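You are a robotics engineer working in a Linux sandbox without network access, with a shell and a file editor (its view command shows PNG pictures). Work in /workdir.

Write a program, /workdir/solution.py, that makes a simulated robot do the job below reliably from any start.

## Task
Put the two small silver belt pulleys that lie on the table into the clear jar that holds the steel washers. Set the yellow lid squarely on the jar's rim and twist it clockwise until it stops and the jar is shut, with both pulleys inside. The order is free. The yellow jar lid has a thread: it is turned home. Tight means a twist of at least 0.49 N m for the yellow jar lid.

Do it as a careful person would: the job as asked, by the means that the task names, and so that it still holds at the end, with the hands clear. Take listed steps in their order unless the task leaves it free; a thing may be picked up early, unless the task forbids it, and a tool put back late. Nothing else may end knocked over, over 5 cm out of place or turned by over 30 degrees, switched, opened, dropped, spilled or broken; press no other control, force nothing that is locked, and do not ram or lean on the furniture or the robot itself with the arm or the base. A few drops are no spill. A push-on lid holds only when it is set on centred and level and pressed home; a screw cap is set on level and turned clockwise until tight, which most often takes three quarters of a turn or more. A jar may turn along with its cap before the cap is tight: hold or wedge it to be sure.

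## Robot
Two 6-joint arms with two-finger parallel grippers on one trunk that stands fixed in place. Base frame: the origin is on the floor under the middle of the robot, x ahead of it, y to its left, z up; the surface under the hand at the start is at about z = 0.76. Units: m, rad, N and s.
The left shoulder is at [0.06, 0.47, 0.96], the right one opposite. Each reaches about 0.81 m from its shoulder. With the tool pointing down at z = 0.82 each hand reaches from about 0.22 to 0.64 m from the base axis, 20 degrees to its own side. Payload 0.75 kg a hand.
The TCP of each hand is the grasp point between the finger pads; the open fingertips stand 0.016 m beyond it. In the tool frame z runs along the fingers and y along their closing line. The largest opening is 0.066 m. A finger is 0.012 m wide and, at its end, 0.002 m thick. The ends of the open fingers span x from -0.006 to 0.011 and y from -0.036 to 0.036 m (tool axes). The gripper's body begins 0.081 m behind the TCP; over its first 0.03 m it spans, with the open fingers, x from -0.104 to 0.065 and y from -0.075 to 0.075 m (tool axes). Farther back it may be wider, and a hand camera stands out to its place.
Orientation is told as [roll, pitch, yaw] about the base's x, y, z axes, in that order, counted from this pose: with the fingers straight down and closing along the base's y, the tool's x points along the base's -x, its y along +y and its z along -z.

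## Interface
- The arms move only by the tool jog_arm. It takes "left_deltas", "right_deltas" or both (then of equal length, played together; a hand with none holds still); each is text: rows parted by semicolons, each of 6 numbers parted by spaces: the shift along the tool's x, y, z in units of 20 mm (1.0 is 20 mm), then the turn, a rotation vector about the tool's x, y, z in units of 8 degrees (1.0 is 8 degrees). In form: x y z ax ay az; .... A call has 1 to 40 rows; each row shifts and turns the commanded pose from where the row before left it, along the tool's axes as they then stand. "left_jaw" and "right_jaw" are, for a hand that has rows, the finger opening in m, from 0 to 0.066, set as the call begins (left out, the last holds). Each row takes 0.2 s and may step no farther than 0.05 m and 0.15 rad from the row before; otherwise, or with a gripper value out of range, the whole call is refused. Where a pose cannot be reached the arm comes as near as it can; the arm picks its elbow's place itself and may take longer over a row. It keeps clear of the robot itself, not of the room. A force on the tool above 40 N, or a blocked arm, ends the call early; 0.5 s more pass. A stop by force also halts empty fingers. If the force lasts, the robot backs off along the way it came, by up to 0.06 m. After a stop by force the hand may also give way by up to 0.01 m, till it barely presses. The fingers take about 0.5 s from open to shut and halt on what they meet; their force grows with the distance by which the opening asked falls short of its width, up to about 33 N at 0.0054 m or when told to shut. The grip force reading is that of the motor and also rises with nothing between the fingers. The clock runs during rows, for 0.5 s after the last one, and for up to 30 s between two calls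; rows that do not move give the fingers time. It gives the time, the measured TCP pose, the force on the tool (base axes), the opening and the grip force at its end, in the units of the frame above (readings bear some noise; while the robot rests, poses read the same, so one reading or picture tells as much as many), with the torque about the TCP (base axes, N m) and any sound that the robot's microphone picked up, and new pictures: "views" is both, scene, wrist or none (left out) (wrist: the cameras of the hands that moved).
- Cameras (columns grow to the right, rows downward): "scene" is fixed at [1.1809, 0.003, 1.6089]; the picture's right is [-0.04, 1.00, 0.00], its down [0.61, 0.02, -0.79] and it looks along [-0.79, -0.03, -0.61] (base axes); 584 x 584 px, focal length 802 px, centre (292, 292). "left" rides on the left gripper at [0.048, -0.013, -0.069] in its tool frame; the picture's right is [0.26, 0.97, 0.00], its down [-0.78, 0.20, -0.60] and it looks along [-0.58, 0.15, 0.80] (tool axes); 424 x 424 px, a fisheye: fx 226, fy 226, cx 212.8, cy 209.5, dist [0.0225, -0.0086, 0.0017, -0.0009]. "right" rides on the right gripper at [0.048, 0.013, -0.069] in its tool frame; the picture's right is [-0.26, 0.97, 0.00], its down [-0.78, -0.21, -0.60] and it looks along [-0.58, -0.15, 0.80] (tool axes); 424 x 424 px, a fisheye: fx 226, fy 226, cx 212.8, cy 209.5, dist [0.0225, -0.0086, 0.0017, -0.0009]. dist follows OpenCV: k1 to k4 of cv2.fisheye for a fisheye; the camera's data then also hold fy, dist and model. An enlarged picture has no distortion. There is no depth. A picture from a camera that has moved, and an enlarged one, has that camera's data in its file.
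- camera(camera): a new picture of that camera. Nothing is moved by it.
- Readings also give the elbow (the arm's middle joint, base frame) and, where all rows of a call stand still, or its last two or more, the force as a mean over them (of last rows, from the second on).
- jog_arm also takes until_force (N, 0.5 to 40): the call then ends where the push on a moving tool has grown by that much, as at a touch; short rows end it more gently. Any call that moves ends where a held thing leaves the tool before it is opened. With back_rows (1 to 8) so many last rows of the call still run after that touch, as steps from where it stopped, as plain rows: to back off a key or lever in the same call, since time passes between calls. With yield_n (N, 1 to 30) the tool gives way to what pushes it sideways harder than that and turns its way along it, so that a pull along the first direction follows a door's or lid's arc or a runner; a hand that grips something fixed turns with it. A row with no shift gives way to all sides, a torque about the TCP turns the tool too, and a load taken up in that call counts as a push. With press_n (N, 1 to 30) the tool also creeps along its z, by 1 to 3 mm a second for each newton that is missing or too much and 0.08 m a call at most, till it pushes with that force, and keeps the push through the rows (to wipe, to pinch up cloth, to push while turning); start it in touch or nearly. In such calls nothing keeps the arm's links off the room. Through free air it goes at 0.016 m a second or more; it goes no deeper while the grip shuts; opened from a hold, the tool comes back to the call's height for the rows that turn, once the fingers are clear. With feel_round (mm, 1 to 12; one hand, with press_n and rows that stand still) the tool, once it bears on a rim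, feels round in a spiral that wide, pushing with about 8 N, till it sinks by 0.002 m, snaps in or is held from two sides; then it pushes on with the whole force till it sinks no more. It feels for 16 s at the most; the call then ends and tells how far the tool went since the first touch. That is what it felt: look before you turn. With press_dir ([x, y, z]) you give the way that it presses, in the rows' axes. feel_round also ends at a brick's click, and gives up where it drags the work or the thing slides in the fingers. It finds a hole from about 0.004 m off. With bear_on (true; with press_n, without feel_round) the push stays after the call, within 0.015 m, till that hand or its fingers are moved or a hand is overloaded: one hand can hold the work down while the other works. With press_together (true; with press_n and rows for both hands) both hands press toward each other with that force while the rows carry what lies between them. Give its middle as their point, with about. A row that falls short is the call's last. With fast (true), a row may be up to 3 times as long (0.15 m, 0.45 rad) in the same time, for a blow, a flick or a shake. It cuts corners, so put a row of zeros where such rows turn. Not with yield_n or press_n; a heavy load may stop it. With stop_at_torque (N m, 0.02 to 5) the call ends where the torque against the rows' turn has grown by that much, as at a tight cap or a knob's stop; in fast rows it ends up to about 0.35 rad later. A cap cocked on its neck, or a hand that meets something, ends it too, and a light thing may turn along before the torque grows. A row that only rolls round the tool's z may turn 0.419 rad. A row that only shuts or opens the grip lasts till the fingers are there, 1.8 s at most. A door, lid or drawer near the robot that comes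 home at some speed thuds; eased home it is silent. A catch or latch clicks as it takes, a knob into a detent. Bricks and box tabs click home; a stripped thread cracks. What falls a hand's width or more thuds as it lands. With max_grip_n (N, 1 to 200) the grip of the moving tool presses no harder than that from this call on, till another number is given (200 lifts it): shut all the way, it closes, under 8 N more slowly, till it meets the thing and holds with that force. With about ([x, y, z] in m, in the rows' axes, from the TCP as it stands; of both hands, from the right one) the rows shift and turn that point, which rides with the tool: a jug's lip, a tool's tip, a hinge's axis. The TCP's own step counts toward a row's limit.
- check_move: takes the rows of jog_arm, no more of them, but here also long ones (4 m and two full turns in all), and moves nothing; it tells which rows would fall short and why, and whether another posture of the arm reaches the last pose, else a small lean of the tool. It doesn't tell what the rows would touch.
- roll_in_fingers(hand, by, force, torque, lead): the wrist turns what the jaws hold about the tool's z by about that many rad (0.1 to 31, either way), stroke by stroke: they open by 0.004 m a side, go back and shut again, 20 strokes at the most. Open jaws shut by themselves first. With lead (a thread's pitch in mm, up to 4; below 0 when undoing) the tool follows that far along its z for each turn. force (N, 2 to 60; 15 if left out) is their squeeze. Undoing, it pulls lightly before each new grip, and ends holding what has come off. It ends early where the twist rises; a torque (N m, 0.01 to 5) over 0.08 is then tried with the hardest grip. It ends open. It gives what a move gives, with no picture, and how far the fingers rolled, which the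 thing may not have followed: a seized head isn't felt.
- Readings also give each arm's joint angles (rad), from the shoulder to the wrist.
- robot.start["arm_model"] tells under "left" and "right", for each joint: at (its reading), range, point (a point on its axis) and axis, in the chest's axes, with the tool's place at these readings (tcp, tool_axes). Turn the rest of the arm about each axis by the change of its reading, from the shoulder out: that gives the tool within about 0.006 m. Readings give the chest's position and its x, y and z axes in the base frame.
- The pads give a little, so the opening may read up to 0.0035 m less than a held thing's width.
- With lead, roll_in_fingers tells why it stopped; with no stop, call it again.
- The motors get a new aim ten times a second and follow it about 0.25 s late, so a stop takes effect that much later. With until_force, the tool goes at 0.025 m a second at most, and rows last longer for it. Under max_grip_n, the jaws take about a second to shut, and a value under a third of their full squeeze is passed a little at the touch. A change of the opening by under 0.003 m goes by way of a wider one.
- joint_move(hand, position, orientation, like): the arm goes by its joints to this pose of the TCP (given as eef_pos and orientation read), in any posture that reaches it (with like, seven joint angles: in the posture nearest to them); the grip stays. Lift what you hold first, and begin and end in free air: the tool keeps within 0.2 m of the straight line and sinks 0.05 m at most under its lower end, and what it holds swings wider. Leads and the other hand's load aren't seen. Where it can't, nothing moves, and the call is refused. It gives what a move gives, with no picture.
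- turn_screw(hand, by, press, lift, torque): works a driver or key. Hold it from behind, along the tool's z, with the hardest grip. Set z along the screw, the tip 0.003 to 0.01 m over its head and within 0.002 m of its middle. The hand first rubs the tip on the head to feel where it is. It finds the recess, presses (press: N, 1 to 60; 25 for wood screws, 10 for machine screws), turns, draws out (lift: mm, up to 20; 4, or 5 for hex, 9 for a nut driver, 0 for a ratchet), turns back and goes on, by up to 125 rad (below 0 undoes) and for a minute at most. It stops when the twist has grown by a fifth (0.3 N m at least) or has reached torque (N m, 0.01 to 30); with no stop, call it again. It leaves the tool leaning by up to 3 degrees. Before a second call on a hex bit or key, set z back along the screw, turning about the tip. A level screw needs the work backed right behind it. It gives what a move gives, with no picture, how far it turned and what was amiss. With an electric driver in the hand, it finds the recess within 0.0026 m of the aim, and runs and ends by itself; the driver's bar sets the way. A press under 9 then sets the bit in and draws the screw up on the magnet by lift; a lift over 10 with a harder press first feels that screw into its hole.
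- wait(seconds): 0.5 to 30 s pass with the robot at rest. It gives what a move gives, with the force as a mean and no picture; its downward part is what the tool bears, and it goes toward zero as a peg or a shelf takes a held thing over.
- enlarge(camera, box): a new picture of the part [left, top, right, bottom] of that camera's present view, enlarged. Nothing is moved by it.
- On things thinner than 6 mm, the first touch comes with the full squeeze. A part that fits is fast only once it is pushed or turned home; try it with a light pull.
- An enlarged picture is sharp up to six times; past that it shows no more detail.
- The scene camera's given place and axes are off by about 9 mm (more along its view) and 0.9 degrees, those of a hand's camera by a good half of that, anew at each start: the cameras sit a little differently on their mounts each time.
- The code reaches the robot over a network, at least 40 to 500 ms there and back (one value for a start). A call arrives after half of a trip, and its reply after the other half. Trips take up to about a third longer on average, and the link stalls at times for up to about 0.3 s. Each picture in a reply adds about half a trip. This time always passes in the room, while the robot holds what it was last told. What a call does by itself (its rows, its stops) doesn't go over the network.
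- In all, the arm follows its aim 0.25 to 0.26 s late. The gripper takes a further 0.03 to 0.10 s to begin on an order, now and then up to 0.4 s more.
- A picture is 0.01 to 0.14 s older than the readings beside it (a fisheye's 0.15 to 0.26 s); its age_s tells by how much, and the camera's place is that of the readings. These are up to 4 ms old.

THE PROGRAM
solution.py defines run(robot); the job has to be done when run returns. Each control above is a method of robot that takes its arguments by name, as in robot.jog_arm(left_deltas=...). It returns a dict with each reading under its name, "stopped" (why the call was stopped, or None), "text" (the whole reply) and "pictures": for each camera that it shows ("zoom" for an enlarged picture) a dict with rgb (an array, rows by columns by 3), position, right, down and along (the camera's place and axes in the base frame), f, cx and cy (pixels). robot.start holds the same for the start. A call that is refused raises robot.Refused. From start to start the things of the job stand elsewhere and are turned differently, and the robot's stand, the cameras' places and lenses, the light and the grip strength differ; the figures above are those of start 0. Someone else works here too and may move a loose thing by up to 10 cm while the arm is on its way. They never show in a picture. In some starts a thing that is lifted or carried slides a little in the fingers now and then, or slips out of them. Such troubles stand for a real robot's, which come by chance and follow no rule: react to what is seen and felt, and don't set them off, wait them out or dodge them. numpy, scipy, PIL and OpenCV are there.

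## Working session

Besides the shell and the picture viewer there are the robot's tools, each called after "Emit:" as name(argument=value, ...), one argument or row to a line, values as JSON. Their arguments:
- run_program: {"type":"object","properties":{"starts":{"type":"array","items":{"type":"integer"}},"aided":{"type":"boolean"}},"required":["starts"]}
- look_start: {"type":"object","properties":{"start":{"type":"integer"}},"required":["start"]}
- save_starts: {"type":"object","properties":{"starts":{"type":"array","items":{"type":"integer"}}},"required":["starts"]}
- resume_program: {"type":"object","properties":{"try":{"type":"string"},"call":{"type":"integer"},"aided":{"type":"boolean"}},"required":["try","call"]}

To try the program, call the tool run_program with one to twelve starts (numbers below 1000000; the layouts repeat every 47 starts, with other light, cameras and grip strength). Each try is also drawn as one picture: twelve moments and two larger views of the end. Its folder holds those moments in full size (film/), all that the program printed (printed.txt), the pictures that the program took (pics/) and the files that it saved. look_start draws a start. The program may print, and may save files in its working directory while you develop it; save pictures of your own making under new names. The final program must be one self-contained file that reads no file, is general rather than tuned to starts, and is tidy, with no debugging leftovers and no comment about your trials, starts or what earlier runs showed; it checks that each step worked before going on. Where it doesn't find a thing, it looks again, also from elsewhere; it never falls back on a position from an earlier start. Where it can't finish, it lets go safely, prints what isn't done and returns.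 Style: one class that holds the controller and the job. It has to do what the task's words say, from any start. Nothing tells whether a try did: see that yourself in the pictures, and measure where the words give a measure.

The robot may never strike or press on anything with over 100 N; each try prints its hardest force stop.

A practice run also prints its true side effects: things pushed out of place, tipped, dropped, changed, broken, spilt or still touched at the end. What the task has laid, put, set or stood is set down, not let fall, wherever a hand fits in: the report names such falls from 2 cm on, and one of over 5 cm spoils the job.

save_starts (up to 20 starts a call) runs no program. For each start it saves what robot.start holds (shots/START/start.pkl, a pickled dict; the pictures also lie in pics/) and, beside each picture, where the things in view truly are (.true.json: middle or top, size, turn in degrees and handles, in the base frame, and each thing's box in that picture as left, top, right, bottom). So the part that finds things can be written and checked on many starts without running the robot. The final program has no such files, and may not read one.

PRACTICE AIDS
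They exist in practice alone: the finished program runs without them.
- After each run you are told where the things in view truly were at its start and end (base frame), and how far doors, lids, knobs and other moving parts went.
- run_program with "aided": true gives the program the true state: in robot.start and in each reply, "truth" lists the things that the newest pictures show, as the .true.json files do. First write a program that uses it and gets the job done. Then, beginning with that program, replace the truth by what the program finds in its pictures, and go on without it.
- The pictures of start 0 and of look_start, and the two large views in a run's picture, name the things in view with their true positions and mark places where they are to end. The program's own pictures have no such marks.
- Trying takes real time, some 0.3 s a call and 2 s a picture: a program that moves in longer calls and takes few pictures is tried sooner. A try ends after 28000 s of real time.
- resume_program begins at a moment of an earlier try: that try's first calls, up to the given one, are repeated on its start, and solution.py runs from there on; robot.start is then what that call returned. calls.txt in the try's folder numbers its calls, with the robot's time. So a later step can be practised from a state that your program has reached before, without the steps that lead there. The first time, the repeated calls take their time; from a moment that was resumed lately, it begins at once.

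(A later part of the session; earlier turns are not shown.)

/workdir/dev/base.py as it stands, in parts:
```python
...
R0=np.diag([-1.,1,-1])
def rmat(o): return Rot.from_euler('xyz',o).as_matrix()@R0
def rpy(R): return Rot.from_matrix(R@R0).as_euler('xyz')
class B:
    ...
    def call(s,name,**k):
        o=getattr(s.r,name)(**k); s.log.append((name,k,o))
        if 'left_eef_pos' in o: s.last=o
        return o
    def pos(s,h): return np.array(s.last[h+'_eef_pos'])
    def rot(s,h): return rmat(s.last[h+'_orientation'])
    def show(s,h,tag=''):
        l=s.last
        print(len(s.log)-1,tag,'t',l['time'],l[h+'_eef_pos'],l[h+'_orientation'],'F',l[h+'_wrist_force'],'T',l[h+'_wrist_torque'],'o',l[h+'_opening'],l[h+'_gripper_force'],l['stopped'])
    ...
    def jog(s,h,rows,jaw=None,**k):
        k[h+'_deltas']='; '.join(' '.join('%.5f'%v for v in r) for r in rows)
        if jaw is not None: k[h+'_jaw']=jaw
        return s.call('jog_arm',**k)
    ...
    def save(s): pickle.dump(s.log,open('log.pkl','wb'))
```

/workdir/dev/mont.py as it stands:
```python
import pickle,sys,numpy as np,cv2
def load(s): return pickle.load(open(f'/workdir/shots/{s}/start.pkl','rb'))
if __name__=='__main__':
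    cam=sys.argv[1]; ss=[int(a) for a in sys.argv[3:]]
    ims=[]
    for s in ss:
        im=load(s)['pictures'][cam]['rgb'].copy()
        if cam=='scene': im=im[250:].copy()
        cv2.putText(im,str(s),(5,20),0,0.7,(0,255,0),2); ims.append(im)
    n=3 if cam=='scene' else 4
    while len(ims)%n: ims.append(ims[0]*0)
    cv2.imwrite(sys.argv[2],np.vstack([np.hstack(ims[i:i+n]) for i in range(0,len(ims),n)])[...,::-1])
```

View /workdir/dev/m.png

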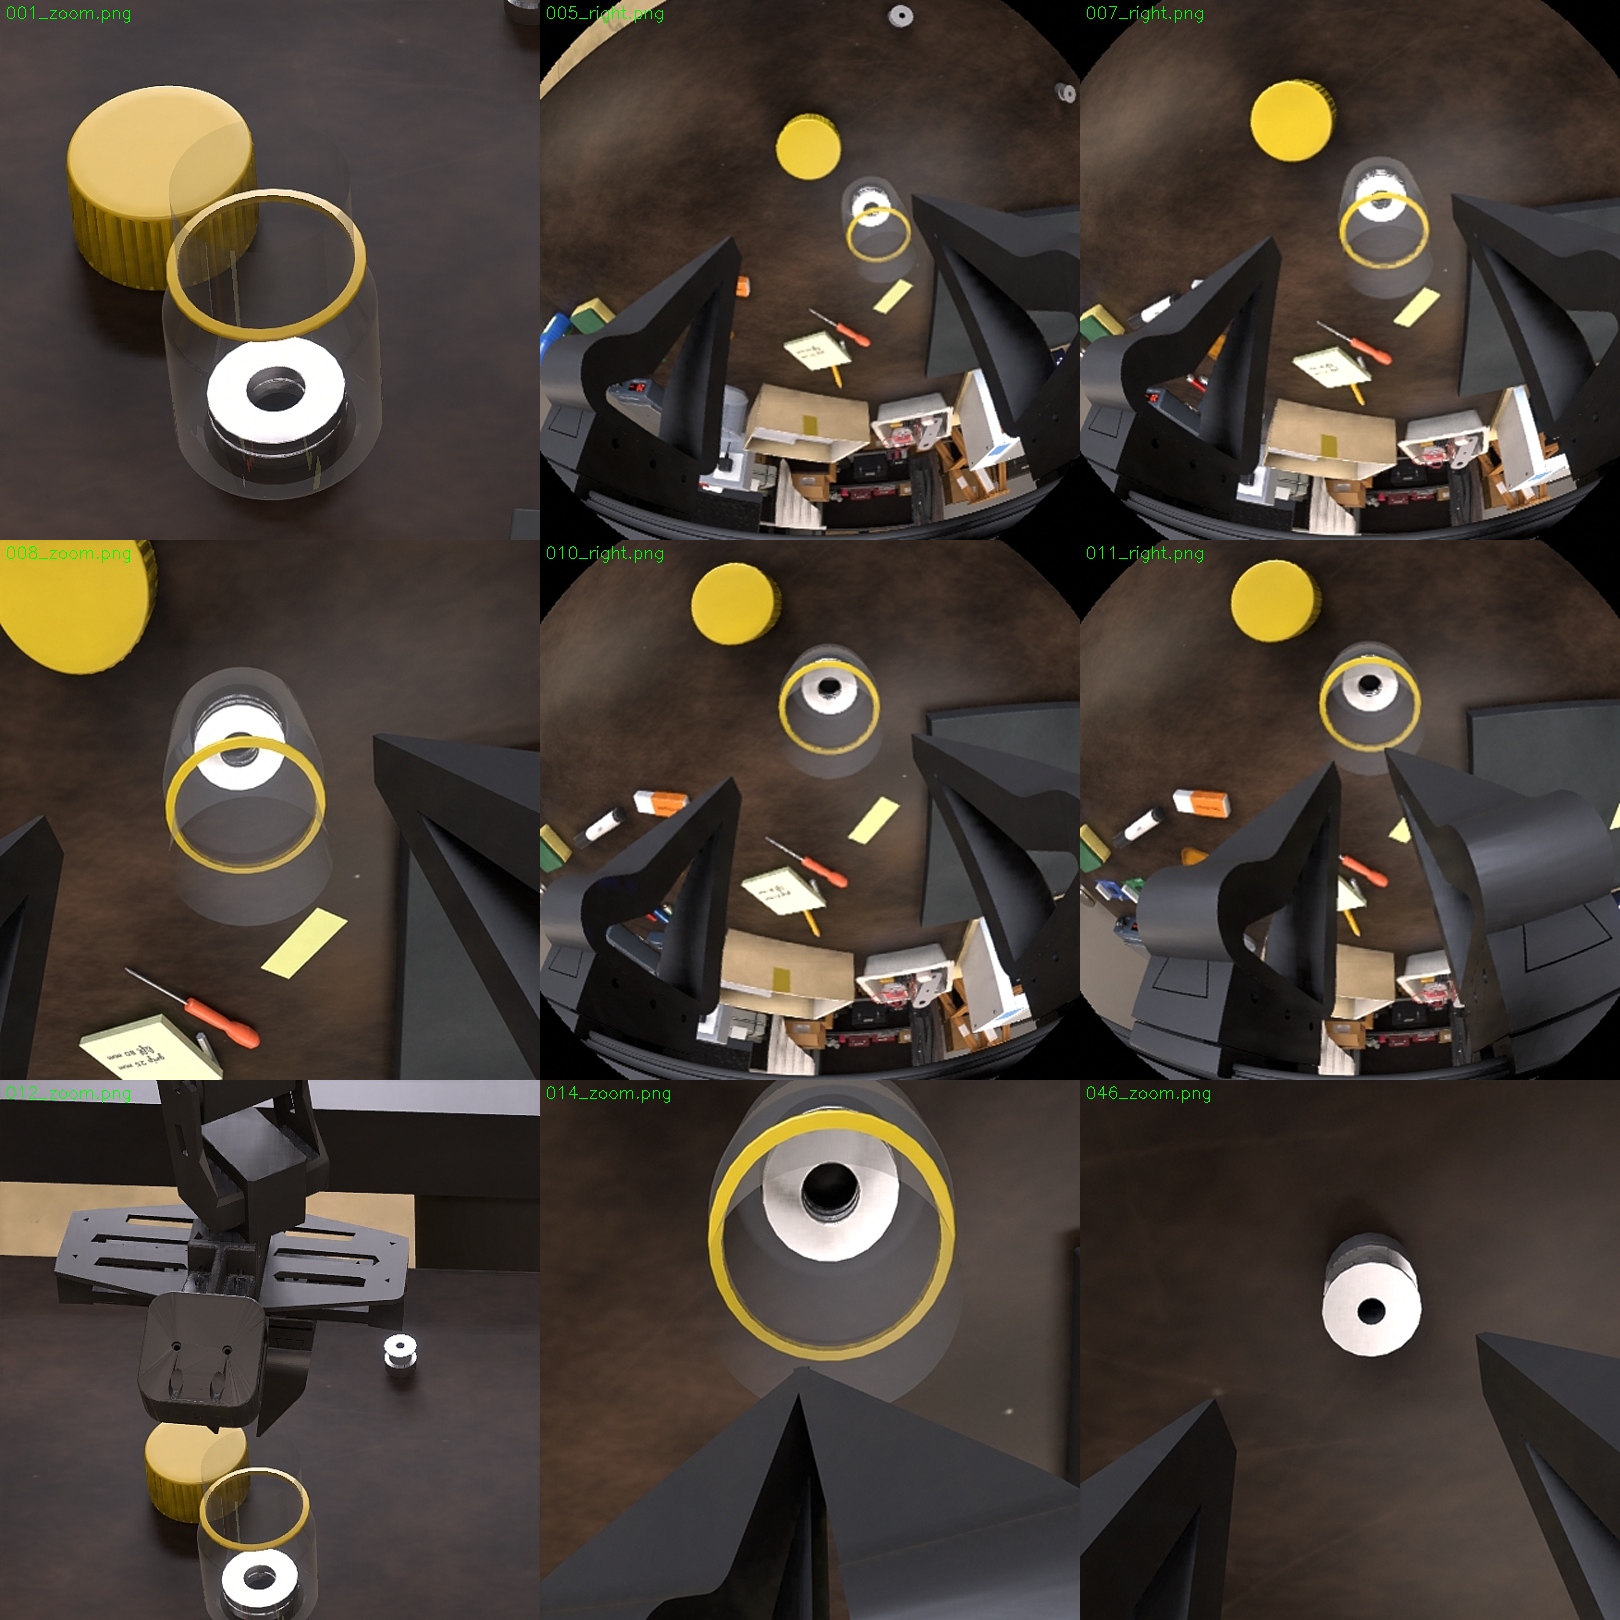

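```bash
cd /workdir/dev; python3 -c "
from mont import *
from base import *
np.set_printoptions(precision=4,suppress=True,linewidth=200)
for s in range(12):
    d=load(s)
    for h in ('left','right'):
        p=d['pictures'][h]; R=rmat(d[h+'_orientation'])
        print(s,h,R.T@(p['position']-d[h+'_eef_pos']),R.T@p['right'],R.T@p['along'],p['f'],p.get('fy'),p['cx'],p['cy'],p.get('dist'),p.get('model'),p['rgb'].shape)
print(set((load(s)['pictures']['scene'].get('model'),load(s)['pictures']['scene']['rgb'].shape,load(s)['pictures']['left'].get('model'),load(s)['pictures']['left']['rgb'].shape) for s in range(60)))
"; python3 mont.py right m.png 1 2 5 6 7 9 10 12 13 15 16 17 18 20 22 23
```

```text
0 left [ 0.0477 -0.0124 -0.0676] [ 0.2553  0.9669 -0.0008] [-0.5777  0.1532  0.8017] 226.0 226.0 212.8 209.5 [ 0.0225 -0.0086  0.0017 -0.0009] fisheye (424, 424, 3)
0 right [ 0.0476  0.0114 -0.0693] [-0.2567  0.9665  0.0002] [-0.5768 -0.1533  0.8024] 226.0 226.0 212.8 209.5 [ 0.0225 -0.0086  0.0017 -0.0009] fisheye (424, 424, 3)
1 left [ 0.0481 -0.0127 -0.0686] [ 0.2562  0.9666 -0.0002] [-0.577   0.1532  0.8023] 226.0 226.0 212.8 209.5 [ 0.0225 -0.0086  0.0017 -0.0009] fisheye (424, 424, 3)
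1 right [ 0.0469  0.013  -0.0692] [-0.2574  0.9662  0.0003] [-0.5771 -0.154   0.802 ] 226.0 226.0 212.8 209.5 [ 0.0225 -0.0086  0.0017 -0.0009] fisheye (424, 424, 3)
2 left [ 0.0476 -0.0129 -0.0682] [ 0.2571  0.9664 -0.0016] [-0.5765  0.1547  0.8024] 226.0 226.0 212.8 209.5 [ 0.0225 -0.0086  0.0017 -0.0009] fisheye (424, 424, 3)
2 right [ 0.0488  0.0128 -0.0695] [-0.2552  0.9669  0.0005] [-0.5776 -0.1529  0.8019] 226.0 226.0 212.8 209.5 [ 0.0225 -0.0086  0.0017 -0.0009] fisheye (424, 424, 3)
3 left [ 0.0479 -0.0128 -0.0682] [0.2571 0.9664 0.0008] [-0.5763  0.1526  0.8029] 226.0 226.0 212.8 209.5 [ 0.0225 -0.0086  0.0017 -0.0009] fisheye (424, 424, 3)
3 right [ 0.0475  0.0115 -0.0693] [-0.2564  0.9666  0.0004] [-0.577  -0.1534  0.8021] 226.0 226.0 212.8 209.5 [ 0.0225 -0.0086  0.0017 -0.0009] fisheye (424, 424, 3)
4 left [ 0.0476 -0.0128 -0.0683] [0.257  0.9664 0.0011] [-0.5752  0.1521  0.8037] 226.0 226.0 212.8 209.5 [ 0.0225 -0.0086  0.0017 -0.0009] fisheye (424, 424, 3)
4 right [ 0.0492  0.0129 -0.0695] [-0.2553  0.9669  0.0019] [-0.5762 -0.1538  0.8027] 226.0 226.0 212.8 209.5 [ 0.0225 -0.0086  0.0017 -0.0009] fisheye (424, 424, 3)
5 left [ 0.0479 -0.0124 -0.0684] [0.2554 0.9668 0.0017] [-0.577   0.151   0.8027] 226.0 226.0 212.8 209.5 [ 0.0225 -0.0086  0.0017 -0.0009] fisheye (424, 424, 3)
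5 right [ 0.0481  0.0135 -0.0692] [-0.2577  0.9662  0.0002] [-0.5761 -0.1538  0.8027] 226.0 226.0 212.8 209.5 [ 0.0225 -0.0086  0.0017 -0.0009] fisheye (424, 424, 3)
6 left [ 0.048  -0.0125 -0.0685] [ 0.2544  0.9672 -0.0014] [-0.5778  0.1532  0.8017] 226.0 226.0 212.8 209.5 [ 0.0225 -0.0086  0.0017 -0.0009] fisheye (424, 424, 3)
6 right [ 0.0469  0.0124 -0.0693] [-0.2561  0.9666 -0.0009] [-0.5778 -0.1523  0.8018] 226.0 226.0 212.8 209.5 [ 0.0225 -0.0086  0.0017 -0.0009] fisheye (424, 424, 3)
7 left [ 0.048  -0.0124 -0.0685] [ 0.2565  0.9666 -0.0002] [-0.5776  0.1534  0.8017] 226.0 226.0 212.8 209.5 [ 0.0225 -0.0086  0.0017 -0.0009] fisheye (424, 424, 3)
7 right [ 0.0474  0.0131 -0.0695] [-0.2559  0.9667 -0.0012] [-0.5781 -0.152   0.8017] 226.0 226.0 212.8 209.5 [ 0.0225 -0.0086  0.0017 -0.0009] fisheye (424, 424, 3)
8 left [ 0.0479 -0.0127 -0.0685] [0.2567 0.9665 0.0022] [-0.5777  0.1517  0.8021] 226.0 226.0 212.8 209.5 [ 0.0225 -0.0086  0.0017 -0.0009] fisheye (424, 424, 3)
8 right [ 0.0478  0.0133 -0.069 ] [-0.2546  0.9671  0.0023] [-0.5781 -0.1541  0.8013] 226.0 226.0 212.8 209.5 [ 0.0225 -0.0086  0.0017 -0.0009] fisheye (424, 424, 3)
9 left [ 0.048  -0.0123 -0.0681] [0.2549 0.967  0.0016] [-0.5778  0.1509  0.8021] 226.0 226.0 212.8 209.5 [ 0.0225 -0.0086  0.0017 -0.0009] fisheye (424, 424, 3)
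9 right [ 0.047   0.0133 -0.0691] [-0.2558  0.9668  0.0013] [-0.5778 -0.154   0.8015] 226.0 226.0 212.8 209.5 [ 0.0225 -0.0086  0.0017 -0.0009] fisheye (424, 424, 3)
10 left [ 0.0478 -0.0122 -0.0683] [0.2553 0.9668 0.0018] [-0.5767  0.1508  0.8028] 226.0 226.0 212.8 209.5 [ 0.0225 -0.0086  0.0017 -0.0009] fisheye (424, 424, 3)
10 right [ 0.0491  0.0123 -0.0678] [-0.2557  0.9668  0.0012] [-0.5776 -0.1538  0.8017] 226.0 226.0 212.8 209.5 [ 0.0225 -0.0086  0.0017 -0.0009] fisheye (424, 424, 3)
11 left [ 0.0479 -0.0127 -0.0684] [0.2557 0.9668 0.0011] [-0.5763  0.1514  0.8031] 226.0 226.0 212.8 209.5 [ 0.0225 -0.0086  0.0017 -0.0009] fisheye (424, 424, 3)
11 right [ 0.0471  0.013  -0.0693] [-0.2565  0.9665  0.0003] [-0.5762 -0.1531  0.8029] 226.0 226.0 212.8 209.5 [ 0.0225 -0.0086  0.0017 -0.0009] fisheye (424, 424, 3)
{(None, (584, 584, 3), 'fisheye', (424, 424, 3))}
```

View /workdir/dev/m.png

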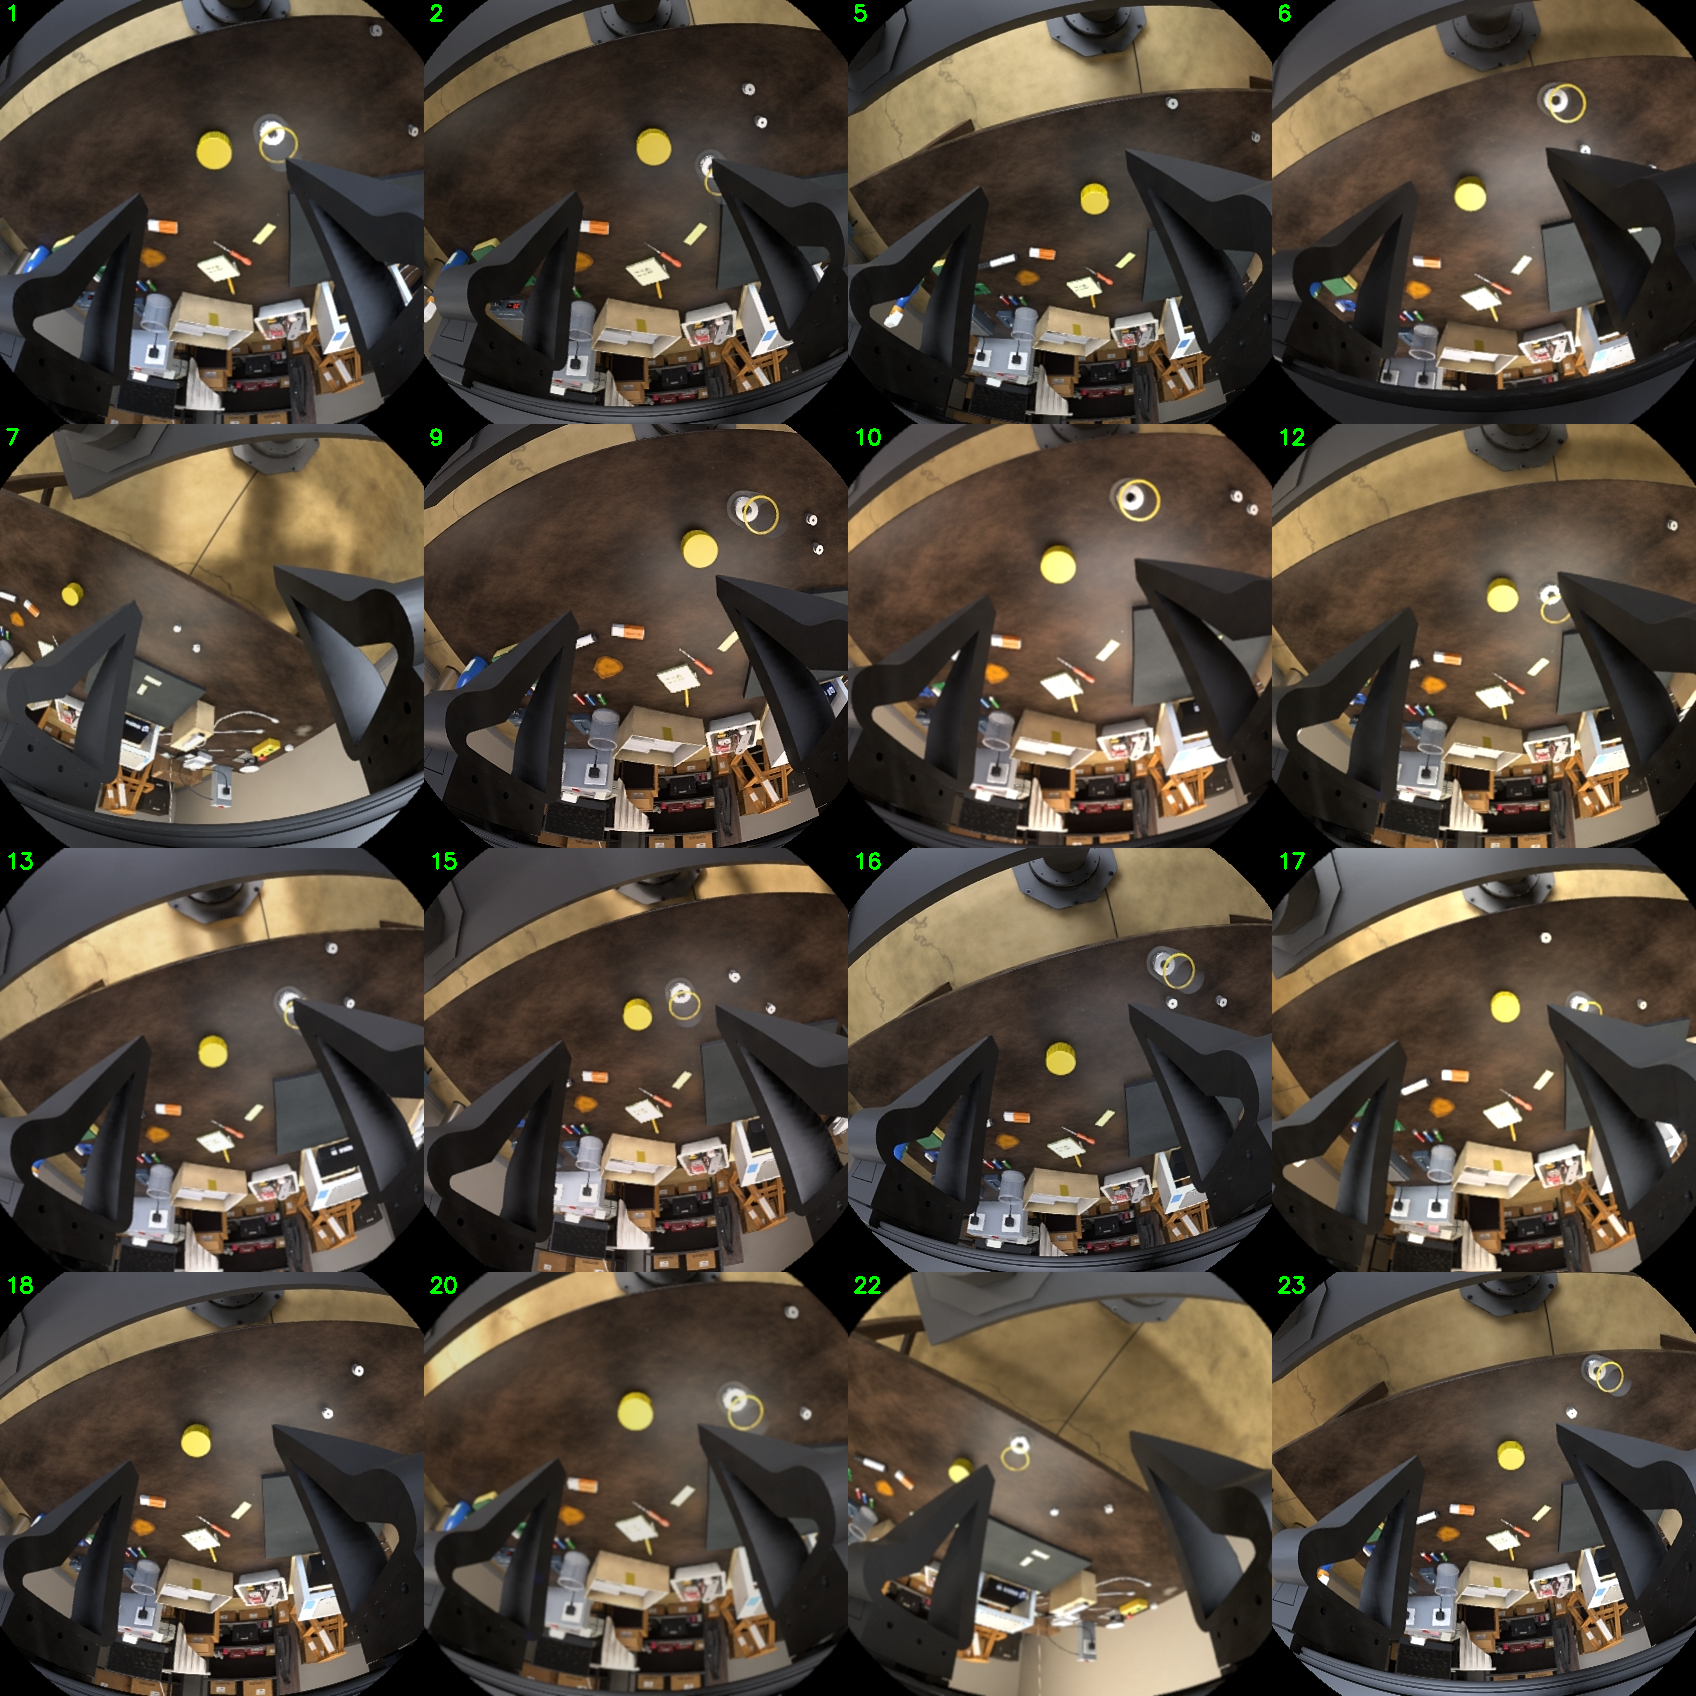

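```bash
cd /workdir/dev; cat > kin.py <<'E'
from base import *
class Kin:
    def __init__(s,start,h):
        m=start['arm_model'][h]; s.idx=[0,1,3,4,5,6]
        s.at=np.array(m['at'])[s.idx]; s.pt=np.array(m['point'])[s.idx]+[0,0,0.96]; s.ax=np.array(m['axis'])[s.idx]
        s.ax/=np.linalg.norm(s.ax,axis=1)[:,None]
        s.p=np.array(m['tcp'])+[0,0,0.96]; s.R=Rot.from_matrix(np.array(m['tool_axes']).T).as_matrix()
    def fk(s,q,jac=False):
        R=np.eye(3);t=np.zeros(3);A=[];P=[]
        for a,p,d in zip(s.ax,s.pt,q-s.at):
            A.append(R@a);P.append(R@p+t)
            r=Rot.from_rotvec(a*d).as_matrix(); t=t+R@(p-r@p); R=R@r
        p=R@s.p+t
        if jac: return p,R@s.R,np.array([np.r_[np.cross(a,p-c),a] for a,c in zip(A,P)]).T
        return p,R@s.R
    def ik(s,p,R,q):
        q=q.copy()
        for i in range(20):
            a,b,J=s.fk(q,True); e=np.r_[p-a,Rot.from_matrix(R@b.T).as_rotvec()]
            q+=np.linalg.solve(J,e)
            if np.abs(e).max()<1e-7:break
        return q
def parse(t): return np.array([[float(v) for v in r.split()] for r in t.split(';')])
if __name__=='__main__':
    import sys
    np.set_printoptions(precision=1,suppress=True,linewidth=200)
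    log=pickle.load(open(sys.argv[1],'rb')); h=sys.argv[2]; st=log[0][2]; K=Kin(st,h)
    p=np.array(st[h+'_eef_pos']);R=rmat(st[h+'_orientation'])
    for i,(n,k,o) in enumerate(log):
        if h+'_deltas' in k and n=='jog_arm':
            for r in parse(k[h+'_deltas']):
                p=p+R@r[:3]*.02; R=R@Rot.from_rotvec(np.radians(8*r[3:])).as_matrix()
        if n=='joint_move' and k['hand']==h: p=np.array(k['position']);R=rmat(k['orientation'])
        if h+'_eef_pos' in o:
            q=np.array(o[h+'_joint angles'])[K.idx]; qc=K.ik(p,R,q)
            qm=K.ik(np.array(o[h+'_eef_pos']),rmat(o[h+'_orientation']),q)
            J=K.fk(q,True)[2]; tau=J.T@np.r_[o[h+'_wrist_force'],o[h+'_wrist_torque']]
            print(i,o['time'],'perr',(o[h+'_eef_pos']-p)*1000,'q',q*1000,'qerr',(q-qc)*1000,'tau',np.round(tau,2).tolist(), 'fk',(K.fk(q)[0]-o[h+'_eef_pos'])*1000)
E
python3 kin.py ../runs/005_start0/log.pkl right
```

```text
0 0.0 perr [0. 0. 0.] q [ 873.   94. 1443.    2. 1616.  869.] qerr [ 1.   0.7  0.1  0.5  0.2 -0.3] tau [-0.11, 0.62, 0.56, -0.03, 0.02, 0.01] fk [-0.4  0.3 -0.3]
2 1.8 perr [-3.3 -2.   2.1] q [ 757.  400. 1377.    2. 1377.  754.] qerr [ 2.  -7.2  4.9  1.4 14.2 -0.2] tau [0.22, 1.85, 6.14, 0.09, 4.13, 0.03] fk [-0.5  0.1 -0.1]
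3 2.7 perr [-2.6 -1.3  1.8] q [ 756.  401. 1374.    2. 1375.  754.] qerr [ 1.  -6.2  1.9  1.4 12.2 -0.2] tau [0.13, 2.14, 6.17, -0.02, 4.03, -0.01] fk [ 0.  -0.1  0.6]
4 3.5 perr [-2.4 -1.1  2. ] q [ 756.  401. 1374.    2. 1375.  754.] qerr [ 1.  -6.2  1.9  1.4 12.2 -0.2] tau [0.57, 1.42, 5.22, 0.2, 3.57, 0.03] fk [-0.2 -0.3  0.4]
5 4.4 perr [-2.3 -0.5  2.7] q [ 756.  405. 1374.    0. 1360.  754.] qerr [ 2.3 -6.5  2.   0.6  9.9 -1.1] tau [-0.16, 1.0, 4.02, 0.07, 2.91, 0.05] fk [-0.3 -0.3 -0.2]
6 5.8 perr [-3.3 -1.8  2. ] q [ 731.  602. 1218.    2. 1321.  738.] qerr [  0.8 -13.   15.2   1.8   1.6   4.5] tau [0.14, 1.97, 6.14, -0.02, 4.4, -0.01] fk [ 0.1 -0.1  0.3]
7 6.6 perr [-1.2 -0.4  1.6] q [ 731.  613. 1201.    2. 1323.  730.] qerr [-0.8 -7.8 10.1  3.4 -3.9  1.6] tau [0.05, 2.34, 6.62, -0.04, 4.24, 0.01] fk [-0.1 -0.4 -0.6]
9 8.1 perr [-2.5  0.9  1.6] q [ 682.  749.  956.    0. 1443.  681.] qerr [ 1.1 -4.8  5.9  4.2  1.   3.2] tau [0.42, 3.78, 7.52, 0.31, 5.13, 0.07] fk [ 0.6 -0.6 -0.8]
10 8.9 perr [-1.6  1.4  1.4] q [ 679.  752.  948.    0. 1447.  677.] qerr [ 2.   2.1 -9.3  2.9 13.1  1.3] tau [0.16, 2.54, 6.18, 0.2, 4.48, 0.11] fk [ 0.1 -0.4  0.2]
11 10.5 perr [-0.2  0.7  1.6] q [ 675.  754.  946.    3. 1445.  674.] qerr [ -2.    4.1 -11.3   5.9  11.1  -1.7] tau [0.45, -1.97, -1.37, 0.13, -0.1, 0.03] fk [ 0.3 -0.5 -0.5]
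13 12.3 perr [-0.   0.6  1.5] q [ 675.  754.  946.    2. 1445.  674.] qerr [ -2.    4.1 -11.3   4.9  11.1  -1.7] tau [0.14, 1.97, 4.75, 0.14, 3.44, 0.03] fk [ 0.3 -0.5 -0.4]
15 13.6 perr [1.1 0.6 1.5] q [ 675.  754.  946.    2. 1445.  674.] qerr [ -3.1   7.7 -18.    4.9  14.1  -2.9] tau [0.01, -1.45, -0.47, 0.05, 0.33, -0.02] fk [ 0.2 -0.5 -0.4]
16 14.4 perr [ 1.2 -0.  -0.9] q [ 675.  754.  951.    2. 1442.  674.] qerr [ -4.3  11.4 -19.6   4.9  14.1  -4. ] tau [-0.83, -2.73, -4.69, -0.19, -2.9, -0.01] fk [ 0.6 -0.3  0.5]
17 15.2 perr [ 1.7 -0.1 -1.8] q [ 675.  754.  955.    2. 1442.  674.] qerr [ -5.4  15.  -22.2   4.9  17.1  -5.2] tau [0.24, -2.99, -4.52, 0.17, -2.6, -0.05] fk [ 0.3 -0.8  0.2]
18 16.1 perr [ 1.7 -0.5 -4.4] q [ 677.  754.  963.    2. 1436.  675.] qerr [ -4.6  18.5 -20.7   4.9  14.1  -5.3] tau [-0.27, -3.04, -5.56, 0.04, -3.54, -0.01] fk [0.1 0.  0.4]
19 16.9 perr [ 1.3 -1.1 -7.5] q [ 677.  756.  972.    2. 1431.  675.] qerr [ -5.7  24.  -18.2   4.9  12.   -6.5] tau [-0.09, -2.74, -6.03, 0.01, -4.14, -0.05] fk [ 0.4 -0.2 -0.2]
20 17.8 perr [ 1.3 -0.  -7.2] q [ 681.  756.  974.    2. 1431.  679.] qerr [ -2.9  27.5 -22.6   4.9  14.9  -3.7] tau [0.0, -2.37, -5.55, 0.09, -3.86, -0.04] fk [-0.3  0.  -1. ]
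21 18.6 perr [ 0.1 -0.  -7.4] q [ 681.  754.  974.    2. 1431.  679.] qerr [ -1.7  22.  -16.2   4.9  12.   -2.5] tau [0.37, -2.44, -5.05, 0.23, -3.34, -0.02] fk [-0.   0.1  0.2]
22 19.5 perr [-1.  -0.  -7.5] q [ 681.  754.  976.    2. 1429.  679.] qerr [-0.6 18.5 -7.7  4.9  7.1 -1.3] tau [-0.4, 1.29, 0.67, -0.04, -0.18, 0.03] fk [ 0.   0.1 -0.3]
23 20.3 perr [-2.2 -0.3 -7.3] q [ 681.  754.  976.    2. 1431.  679.] qerr [ 0.6 15.  -1.2  4.9  6.1 -0.2] tau [0.27, 3.53, 5.03, 0.17, 2.74, -0.0] fk [-0.1  0.1 -0.5]
24 21.2 perr [-2.   0.8 -4.9] q [ 681.  754.  967.    2. 1435.  679.] qerr [ 1.7 11.4 -3.6  4.9  7.1  1. ] tau [0.48, 3.78, 6.36, 0.26, 3.92, 0.04] fk [-0.2 -0.1 -0.2]
25 22.0 perr [-2.8  0.9 -4.5] q [ 681.  754.  965.    2. 1435.  679.] qerr [2.9 7.7 1.  4.9 4.1 2.1] tau [0.09, 3.05, 5.75, 0.13, 3.72, 0.06] fk [-0.   0.1 -0. ]
26 22.9 perr [-2.5  1.  -1.9] q [ 679.  754.  958.    2. 1440.  677.] qerr [2.  4.1 0.7 4.9 6.1 1.3] tau [0.63, 3.31, 6.96, 0.34, 4.78, 0.05] fk [-0.1 -0.4 -0.6]
27 23.7 perr [-1.9  1.2 -0.5] q [ 679.  754.  949.    2. 1445.  677.] qerr [ 2.   4.7 -6.1  4.9  8.2  1.3] tau [0.56, 3.71, 7.36, 0.31, 5.0, 0.06] fk [ 0.2  0.1 -0.3]
28 24.6 perr [-1.6  1.2 -1.3] q [ 679.  754.  948.    2. 1447.  677.] qerr [ 2.   5.4 -4.9  4.9  7.4  1.3] tau [0.44, 1.65, 3.77, 0.24, 2.67, 0.04] fk [-0.2  0.  -0.2]
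29 25.4 perr [-1.8  0.7 -2.2] q [ 679.  754.  948.    2. 1449.  677.] qerr [ 2.   6.  -2.7  4.9  6.6  1.3] tau [0.16, 3.35, 6.62, 0.13, 4.46, 0.03] fk [-0.3  0.3 -0.3]
30 26.3 perr [-1.9  0.8 -2.3] q [ 679.  754.  944.    2. 1452.  677.] qerr [ 2.   6.6 -4.4  4.9  6.7  1.3] tau [0.33, 3.89, 7.14, 0.2, 4.69, 0.03] fk [ 0.1  0.4 -0. ]
31 27.1 perr [-1.9  0.8 -2.8] q [ 679.  754.  942.    2. 1454.  677.] qerr [ 2.   7.2 -4.2  4.9  5.9  1.3] tau [0.04, 3.54, 6.9, 0.07, 4.65, 0.06] fk [0.1 0.5 0.1]
32 27.9 perr [-1.6  0.7 -3.4] q [ 677.  754.  942.    2. 1456.  677.] qerr [-0.   7.8 -1.9  4.9  5.   1.3] tau [0.68, 3.32, 6.39, 0.29, 4.24, 0.04] fk [ 0.2 -0.5 -0.3]
33 28.8 perr [-1.4  0.8 -2.2] q [ 677.  754.  941.    2. 1456.  677.] qerr [ 0.   7.2 -5.2  4.9  7.9  1.3] tau [0.24, 2.44, 4.88, 0.18, 3.39, 0.08] fk [ 0.2 -0.5 -0.2]
34 29.6 perr [-1.2  0.8 -1.1] q [ 677.  754.  941.    2. 1456.  677.] qerr [ 0.   6.6 -7.4  4.9 10.7  1.3] tau [0.27, 1.85, 4.07, 0.16, 3.01, 0.02] fk [-0.  -0.5 -0.3]
35 30.5 perr [-0.8  1.1 -0.2] q [ 677.  754.  939.    2. 1454.  677.] qerr [  0.    6.  -11.7   4.9  11.6   1.3] tau [-0.42, -1.59, -1.59, -0.11, -0.51, 0.06] fk [ 0.3 -0.2  0.4]
36 31.3 perr [-0.7  1.1  0.7] q [ 677.  754.  939.    2. 1454.  677.] qerr [  0.    5.4 -13.9   4.9  14.4   1.3] tau [-0.51, -0.69, 0.46, -0.1, 1.03, 0.05] fk [ 0.2 -0.2  0.5]
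37 32.2 perr [-0.4  1.3  1.6] q [ 677.  754.  939.    2. 1452.  677.] qerr [  0.    4.7 -16.1   4.9  15.2   1.3] tau [0.07, -1.2, 0.1, 0.1, 0.95, 0.07] fk [ 0.2 -0.2  0.6]
38 33.0 perr [-0.3  1.5  2.4] q [ 677.  756.  939.    2. 1450.  677.] qerr [  0.    6.1 -18.3   4.9  16.1   1.3] tau [0.07, -0.77, -0.06, 0.1, 0.52, 0.03] fk [ 0.3 -0.2 -0.3]
39 35.1 perr [  2.3  -1.2 -10.9] q [ 998.  487. 1396.   -5. 1285.  997.] qerr [ -5.5  32.  -14.6   0.4  12.4  -6.4] tau [-0.13, -0.97, -6.05, 0.04, -3.97, -0.01] fk [-0.  -0.1 -0.1]
40 36.3 perr [4.4 1.8 7.4] q [1004.  560. 1513.   -2. 1030. 1009.] qerr [ -4.7  -7.1 -15.9  -2.   12.9  -2. ] tau [-0.2, -2.85, -3.0, -0.22, -0.87, -0.07] fk [-0.2  0.1  0.2]
41 37.3 perr [4.2 2.7 6.5] q [1004.  595. 1524.    3. 1018. 1002.] qerr [ -4.1  -7.9 -10.   -0.6   3.2  -1.8] tau [-0.39, -3.31, -3.29, -0.24, -0.86, -0.03] fk [-0.3 -0.4 -0.2]
```

```bash
cd /workdir; cat > dev/base2.py <<'E'
class Kin:
    def __init__(s,start,h):
        m=start['arm_model'][h]; s.idx=[0,1,3,4,5,6]
        s.at=np.array(m['at'])[s.idx]; s.pt=np.array(m['point'])[s.idx]+[0,0,0.96]; s.ax=np.array(m['axis'])[s.idx]
        s.ax/=np.linalg.norm(s.ax,axis=1)[:,None]
        s.p=np.array(m['tcp'])+[0,0,0.96]; s.R=Rot.from_matrix(np.array(m['tool_axes']).T).as_matrix()
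    def fk(s,q,jac=False):
        R=np.eye(3);t=np.zeros(3);A=[];P=[]
        for a,p,d in zip(s.ax,s.pt,q-s.at):
            A.append(R@a);P.append(R@p+t)
            r=Rot.from_rotvec(a*d).as_matrix(); t=t+R@(p-r@p); R=R@r
        p=R@s.p+t
        if jac: return p,R@s.R,np.array([np.r_[np.cross(a,p-c),a] for a,c in zip(A,P)]).T
        return p,R@s.R
    def ik(s,p,R,q):
        q=q.copy()
        for i in range(40):
            a,b,J=s.fk(q,True); e=np.r_[p-a,Rot.from_matrix(R@b.T).as_rotvec()]
            d=np.linalg.solve(J.T@J+1e-6*np.eye(6),J.T@e); q+=d*min(1,0.4/max(1e-9,np.abs(d).max()))
            if np.abs(e).max()<1e-7:break
        return q
class C(B):
    def __init__(s,robot):
        super().__init__(robot)
        s.K={h:Kin(robot.start,h) for h in ('left','right')}
        s.cmd={h:(s.pos(h),s.rot(h)) for h in s.K}
    def q(s,h): return np.array(s.last[h+'_joint angles'])[[0,1,3,4,5,6]]
    def jm(s,h,p,R,**k):
        s.call('joint_move',hand=h,position=[float(v) for v in p],orientation=[float(v) for v in rpy(R)],**k); s.cmd[h]=(np.array(p,float),R); s.show(h,'jm')
    def rows(s,h,p,R,step=0.03,ang=0.14):
        p0,Rc=s.cmd[h]; s.cmd[h]=(np.array(p,float),R)
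        rv=Rot.from_matrix(Rc.T@R).as_rotvec(); d=np.array(p)-p0
        n=int(max(1,np.ceil(np.linalg.norm(d)/step),np.ceil(np.linalg.norm(rv)/ang)))
        out=[]
        for i in range(n):
            out.append(np.r_[Rc.T@d/n/0.02,np.degrees(rv/n)/8]); Rc=Rc@Rot.from_rotvec(rv/n).as_matrix()
        return out
E
cat dev/base.py dev/base2.py > solution.py; cat >> solution.py <<'E'
def run(robot):
    b=C(robot); rng=np.random.default_rng(0); data=[]
    try:
        for h,sg in (('right',-1),('left',1)):
          for P in ([0.40,sg*0.3,0.88],[0.42,sg*0.1,0.9],[0.48,-sg*0.02,0.93]):
            if h=='right' and P[0]==0.40: b.jm('left',[0.35,0.4,1.05],R0)
            b.jm(h,P,R0)
            if P[0]==0.40:
                print(b.last['text'])
                print(b.call('check_move',**{h+'_deltas':'0 0 0 0 0 0; -30 0 0 0 0 0'})['text'])
            q0=b.K[h].ik(np.array(P),R0,b.q(h))
            for i in range(30):
                qc=q0+rng.uniform(-1,1,6)*[0.015,0.035,0.035,0.02,0.02,0.02]
                p,R=b.K[h].fk(qc)
                b.jog(h,b.rows(h,p,R)); data.append((h,P,b.last['time'],qc,b.q(h),b.pos(h),0))
                if i%5==4:
                    for w in (0.5,1,3):
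                        b.call('wait',seconds=w); data.append((h,P,b.last['time'],qc,b.q(h),b.pos(h),w))
          b.jm(h,[0.35,sg*0.4,1.05],R0)
    finally: b.save(); pickle.dump(data,open('data.pkl','wb'))
E
```

```text
(no output)
```

Emit:
run_program(
  starts=[0,48],
  aided=true,
)

```text
start 0: the program crashed; ended at 136 s after 101 calls; force stops 0; side effects: none; picture: runs/006_start0/film.png
truly, at the start (base frame, m): belt pulley middle [0.388, 0.098, 0.768], turned -167.0 degrees; washer jar middle [0.483, -0.128, 0.808], turned -8.0 degrees; belt pulley middle [0.315, -0.07, 0.768], turned 61.0 degrees; yellow jar lid middle [0.41, -0.17, 0.775], turned -90.0 degrees; steel washer middle [0.484, -0.128, 0.774], turned 52.0 degrees; steel washer middle [0.483, -0.128, 0.771], turned 32.0 degrees; steel washer middle [0.484, -0.128, 0.768], turned 12.0 degrees; steel washer middle [0.483, -0.128, 0.765], turned -8.0 degrees; eraser middle [0.55, -0.32, 0.766], turned -110.0 degrees; yellow sticky flag middle [0.624, -0.118, 0.76], turned 138.0 degrees; yellow sticky flag middle [0.585, 0.148, 0.777], turned 85.0 degrees
truly, at the end (base frame, m): belt pulley middle [0.388, 0.098, 0.768], turned -167.0 degrees; washer jar middle [0.483, -0.128, 0.808], turned -8.0 degrees; belt pulley middle [0.315, -0.07, 0.768], turned 61.0 degrees; yellow jar lid middle [0.41, -0.17, 0.775], turned -90.0 degrees; steel washer middle [0.484, -0.128, 0.774], turned 52.0 degrees; steel washer middle [0.483, -0.128, 0.771], turned 32.0 degrees; steel washer middle [0.484, -0.128, 0.768], turned 12.0 degrees; steel washer middle [0.483, -0.128, 0.765], turned -8.0 degrees; yellow sticky flag middle [0.624, -0.118, 0.76], turned 138.0 degrees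; eraser middle [0.55, -0.32, 0.766], turned -110.0 degrees; small screwdriver middle [0.663, -0.194, 0.767], turned -53.0 degrees; yellow sticky flag middle [0.585, 0.148, 0.777], turned 85.0 degrees; sticky note pad middle [0.71, -0.239, 0.769], turned -70.0 degrees; driver bit middle [0.729, -0.198, 0.763], turned -88.0 degrees; yellow sticky flag middle [0.649, 0.131, 0.779], turned 178.0 degrees; black board middle [0.684, 0.124, 0.768], turned -92.0 degrees
truly, parts that move: cardboard box lid turns from 0 (shut) to 150 (open) degrees: -0 at the start, -0 to -0 on the way, -0 at the end
1 jm t 2.0 [0.3521, 0.3988, 1.0418] [0.005, 0.031, -0.002] F [11.0, -3.3, 4.3] T [0.07, 0.36, 0.02] o 0.0659 0.1 None
2 jm t 3.5 [0.3994, -0.2983, 0.8797] [0.001, 0.003, 0.0] F [2.6, 2.5, 7.0] T [-0.14, 0.22, -0.01] o 0.066 0.1 None
time: 3.5
left_eef_pos: [0.3518, 0.3993, 1.0413]
left_orientation: [0.005, 0.031, 0.0]
left_wrist_force: [11.1, -3.5, 3.1]
left_wrist_torque: [0.14, 0.37, 0.05]
left_opening: 0.0659
left_gripper_force: 0.0
left_joint angles: [0.236, -0.171, 0.0, 1.824, 0.002, 1.522, 0.234]
left_elbow: [0.0662, 0.4682, 1.2661]
right_eef_pos: [0.3994, -0.2983, 0.8797]
right_orientation: [0.001, 0.003, 0.0]
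right_wrist_force: [2.6, 2.5, 7.0]
right_wrist_torque: [-0.14, 0.22, -0.01]
right_opening: 0.066
right_gripper_force: 0.1
right_joint angles: [0.468, 0.23, 0.0, 1.899, 0.002, 1.016, 0.466]
right_elbow: [0.1713, -0.4148, 1.2397]
chest position: [-0.0001, 0.0003, 0.9598]
chest axes: [[1.0, 0.0, 0.0], [0.0, 1.0, 0.0], [0.0, 0.0, 1.0]]
right hand would fall short: row 2 (row 2: the arm is stretched; short by 0.371 m and 0.0 rad; no clear posture reaches the last pose from here)
52 jm t 70.6 [0.4176, -0.1038, 0.8927] [-0.016, 0.016, 0.002] F [-15.3, -17.5, -2.6] T [0.26, -0.14, 0.02] o 0.066 0.2 None
Traceback (most recent call last):
  File "solution.py", line 77, in run
    b.jm(h,P,R0)
    ~~~~^^^^^^^^
  File "solution.py", line 62, in jm
    s.call('joint_move',hand=h,position=[float(v) for v in p],orientation=[float(v) for v in rpy(R)],**k); s.cmd[h]=(np.array(p,float),R); s.show(h,'jm')
    ~~~~~~^^^^^^^^^^^^^^^^^^^^^^^^^^^^^^^^^^^^^^^^^^^^^^^^^^^^^^^^^^^^^^^^^^^^^^^^^^^^^^^^^^^^^^^^^^^^^^^
  File "solution.py", line 10, in call
    o=getattr(s.r,name)(**k); s.log.append((name,k,o))
Refused: it found no way there; nothing moved

start 48: the program crashed; ended at 160 s after 101 calls; force stops 0; side effects: none; picture: runs/006_start48/film.png
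truly, at the start (base frame, m): belt pulley middle [0.433, 0.206, 0.768], turned -73.0 degrees; washer jar middle [0.402, -0.077, 0.808], turned 82.0 degrees; belt pulley middle [0.255, 0.121, 0.768], turned -64.0 degrees; yellow jar lid middle [0.41, -0.17, 0.775], turned -90.0 degrees; steel washer middle [0.402, -0.076, 0.774], turned 142.0 degrees; steel washer middle [0.402, -0.077, 0.771], turned 122.0 degrees; steel washer middle [0.402, -0.076, 0.768], turned 102.0 degrees; steel washer middle [0.402, -0.077, 0.765], turned 82.0 degrees; yellow sticky flag middle [0.585, 0.148, 0.777], turned 85.0 degrees; eraser middle [0.55, -0.32, 0.766], turned -110.0 degrees; yellow sticky flag middle [0.649, 0.131, 0.779], turned 178.0 degrees; yellow sticky flag middle [0.624, -0.118, 0.76], turned 138.0 degrees
truly, at the end (base frame, m): belt pulley middle [0.433, 0.206, 0.768], turned -73.0 degrees; washer jar middle [0.402, -0.077, 0.808], turned 82.0 degrees; belt pulley middle [0.255, 0.121, 0.768], turned -64.0 degrees; steel washer middle [0.402, -0.076, 0.774], turned 142.0 degrees; steel washer middle [0.402, -0.077, 0.771], turned 122.0 degrees; yellow jar lid middle [0.41, -0.17, 0.775], turned -90.0 degrees; steel washer middle [0.402, -0.076, 0.768], turned 102.0 degrees; steel washer middle [0.402, -0.077, 0.765], turned 82.0 degrees; yellow sticky flag middle [0.624, -0.118, 0.76], turned 138.0 degrees; eraser middle [0.55, -0.32, 0.766], turned -110.0 degrees; small screwdriver middle [0.663, -0.194, 0.767], turned -53.0 degrees; yellow sticky flag middle [0.585, 0.148, 0.777], turned 85.0 degrees; sticky note pad middle [0.71, -0.239, 0.769], turned -70.0 degrees; driver bit middle [0.729, -0.199, 0.763], turned -88.0 degrees; yellow sticky flag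 middle [0.649, 0.131, 0.779], turned 178.0 degrees; black board middle [0.684, 0.123, 0.768], turned -92.0 degrees
truly, parts that move: cardboard box lid turns from 0 (shut) to 150 (open) degrees: -0 at the start, -0 to -0 on the way, -0 at the end
1 jm t 1.7 [0.3523, 0.3984, 1.0415] [0.009, 0.033, -0.002] F [13.5, -3.7, 5.0] T [0.16, 0.26, 0.03] o 0.0659 0.0 None
2 jm t 3.3 [0.4, -0.2984, 0.8804] [0.0, 0.002, -0.002] F [1.1, 1.1, 5.5] T [-0.13, 0.27, -0.02] o 0.0661 0.0 None
time: 3.3
left_eef_pos: [0.3517, 0.3987, 1.0415]
left_orientation: [0.009, 0.031, -0.002]
left_wrist_force: [12.4, -4.2, 3.4]
left_wrist_torque: [0.13, 0.14, 0.03]
left_opening: 0.0659
left_gripper_force: 0.0
left_joint angles: [0.239, -0.169, 0.0, 1.824, -0.002, 1.522, 0.237]
left_elbow: [0.0668, 0.4713, 1.2677]
right_eef_pos: [0.4, -0.2984, 0.8804]
right_orientation: [0.0, 0.002, -0.002]
right_wrist_force: [1.1, 1.1, 5.5]
right_wrist_torque: [-0.13, 0.27, -0.02]
right_opening: 0.0661
right_gripper_force: 0.0
right_joint angles: [0.468, 0.23, 0.0, 1.897, 0.0, 1.016, 0.468]
right_elbow: [0.1725, -0.4117, 1.2396]
chest position: [-0.0001, 0.0, 0.96]
chest axes: [[1.0, 0.0, 0.0], [0.0, 1.0, 0.0], [0.0, 0.0, 1.0]]
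right hand would fall short: row 2 (row 2: the arm is stretched; short by 0.371 m and 0.0 rad; no clear posture reaches the last pose from here)
52 jm t 82.8 [0.4182, -0.1035, 0.8931] [-0.012, 0.016, 0.002] F [-14.5, -16.2, -2.1] T [0.33, -0.12, 0.0] o 0.0661 0.0 None
Traceback (most recent call last):
  File "solution.py", line 77, in run
    b.jm(h,P,R0)
    ~~~~^^^^^^^^
  File "solution.py", line 62, in jm
    s.call('joint_move',hand=h,position=[float(v) for v in p],orientation=[float(v) for v in rpy(R)],**k); s.cmd[h]=(np.array(p,float),R); s.show(h,'jm')
    ~~~~~~^^^^^^^^^^^^^^^^^^^^^^^^^^^^^^^^^^^^^^^^^^^^^^^^^^^^^^^^^^^^^^^^^^^^^^^^^^^^^^^^^^^^^^^^^^^^^^^
  File "solution.py", line 10, in call
    o=getattr(s.r,name)(**k); s.log.append((name,k,o))
Refused: it found no way there; nothing moved
```

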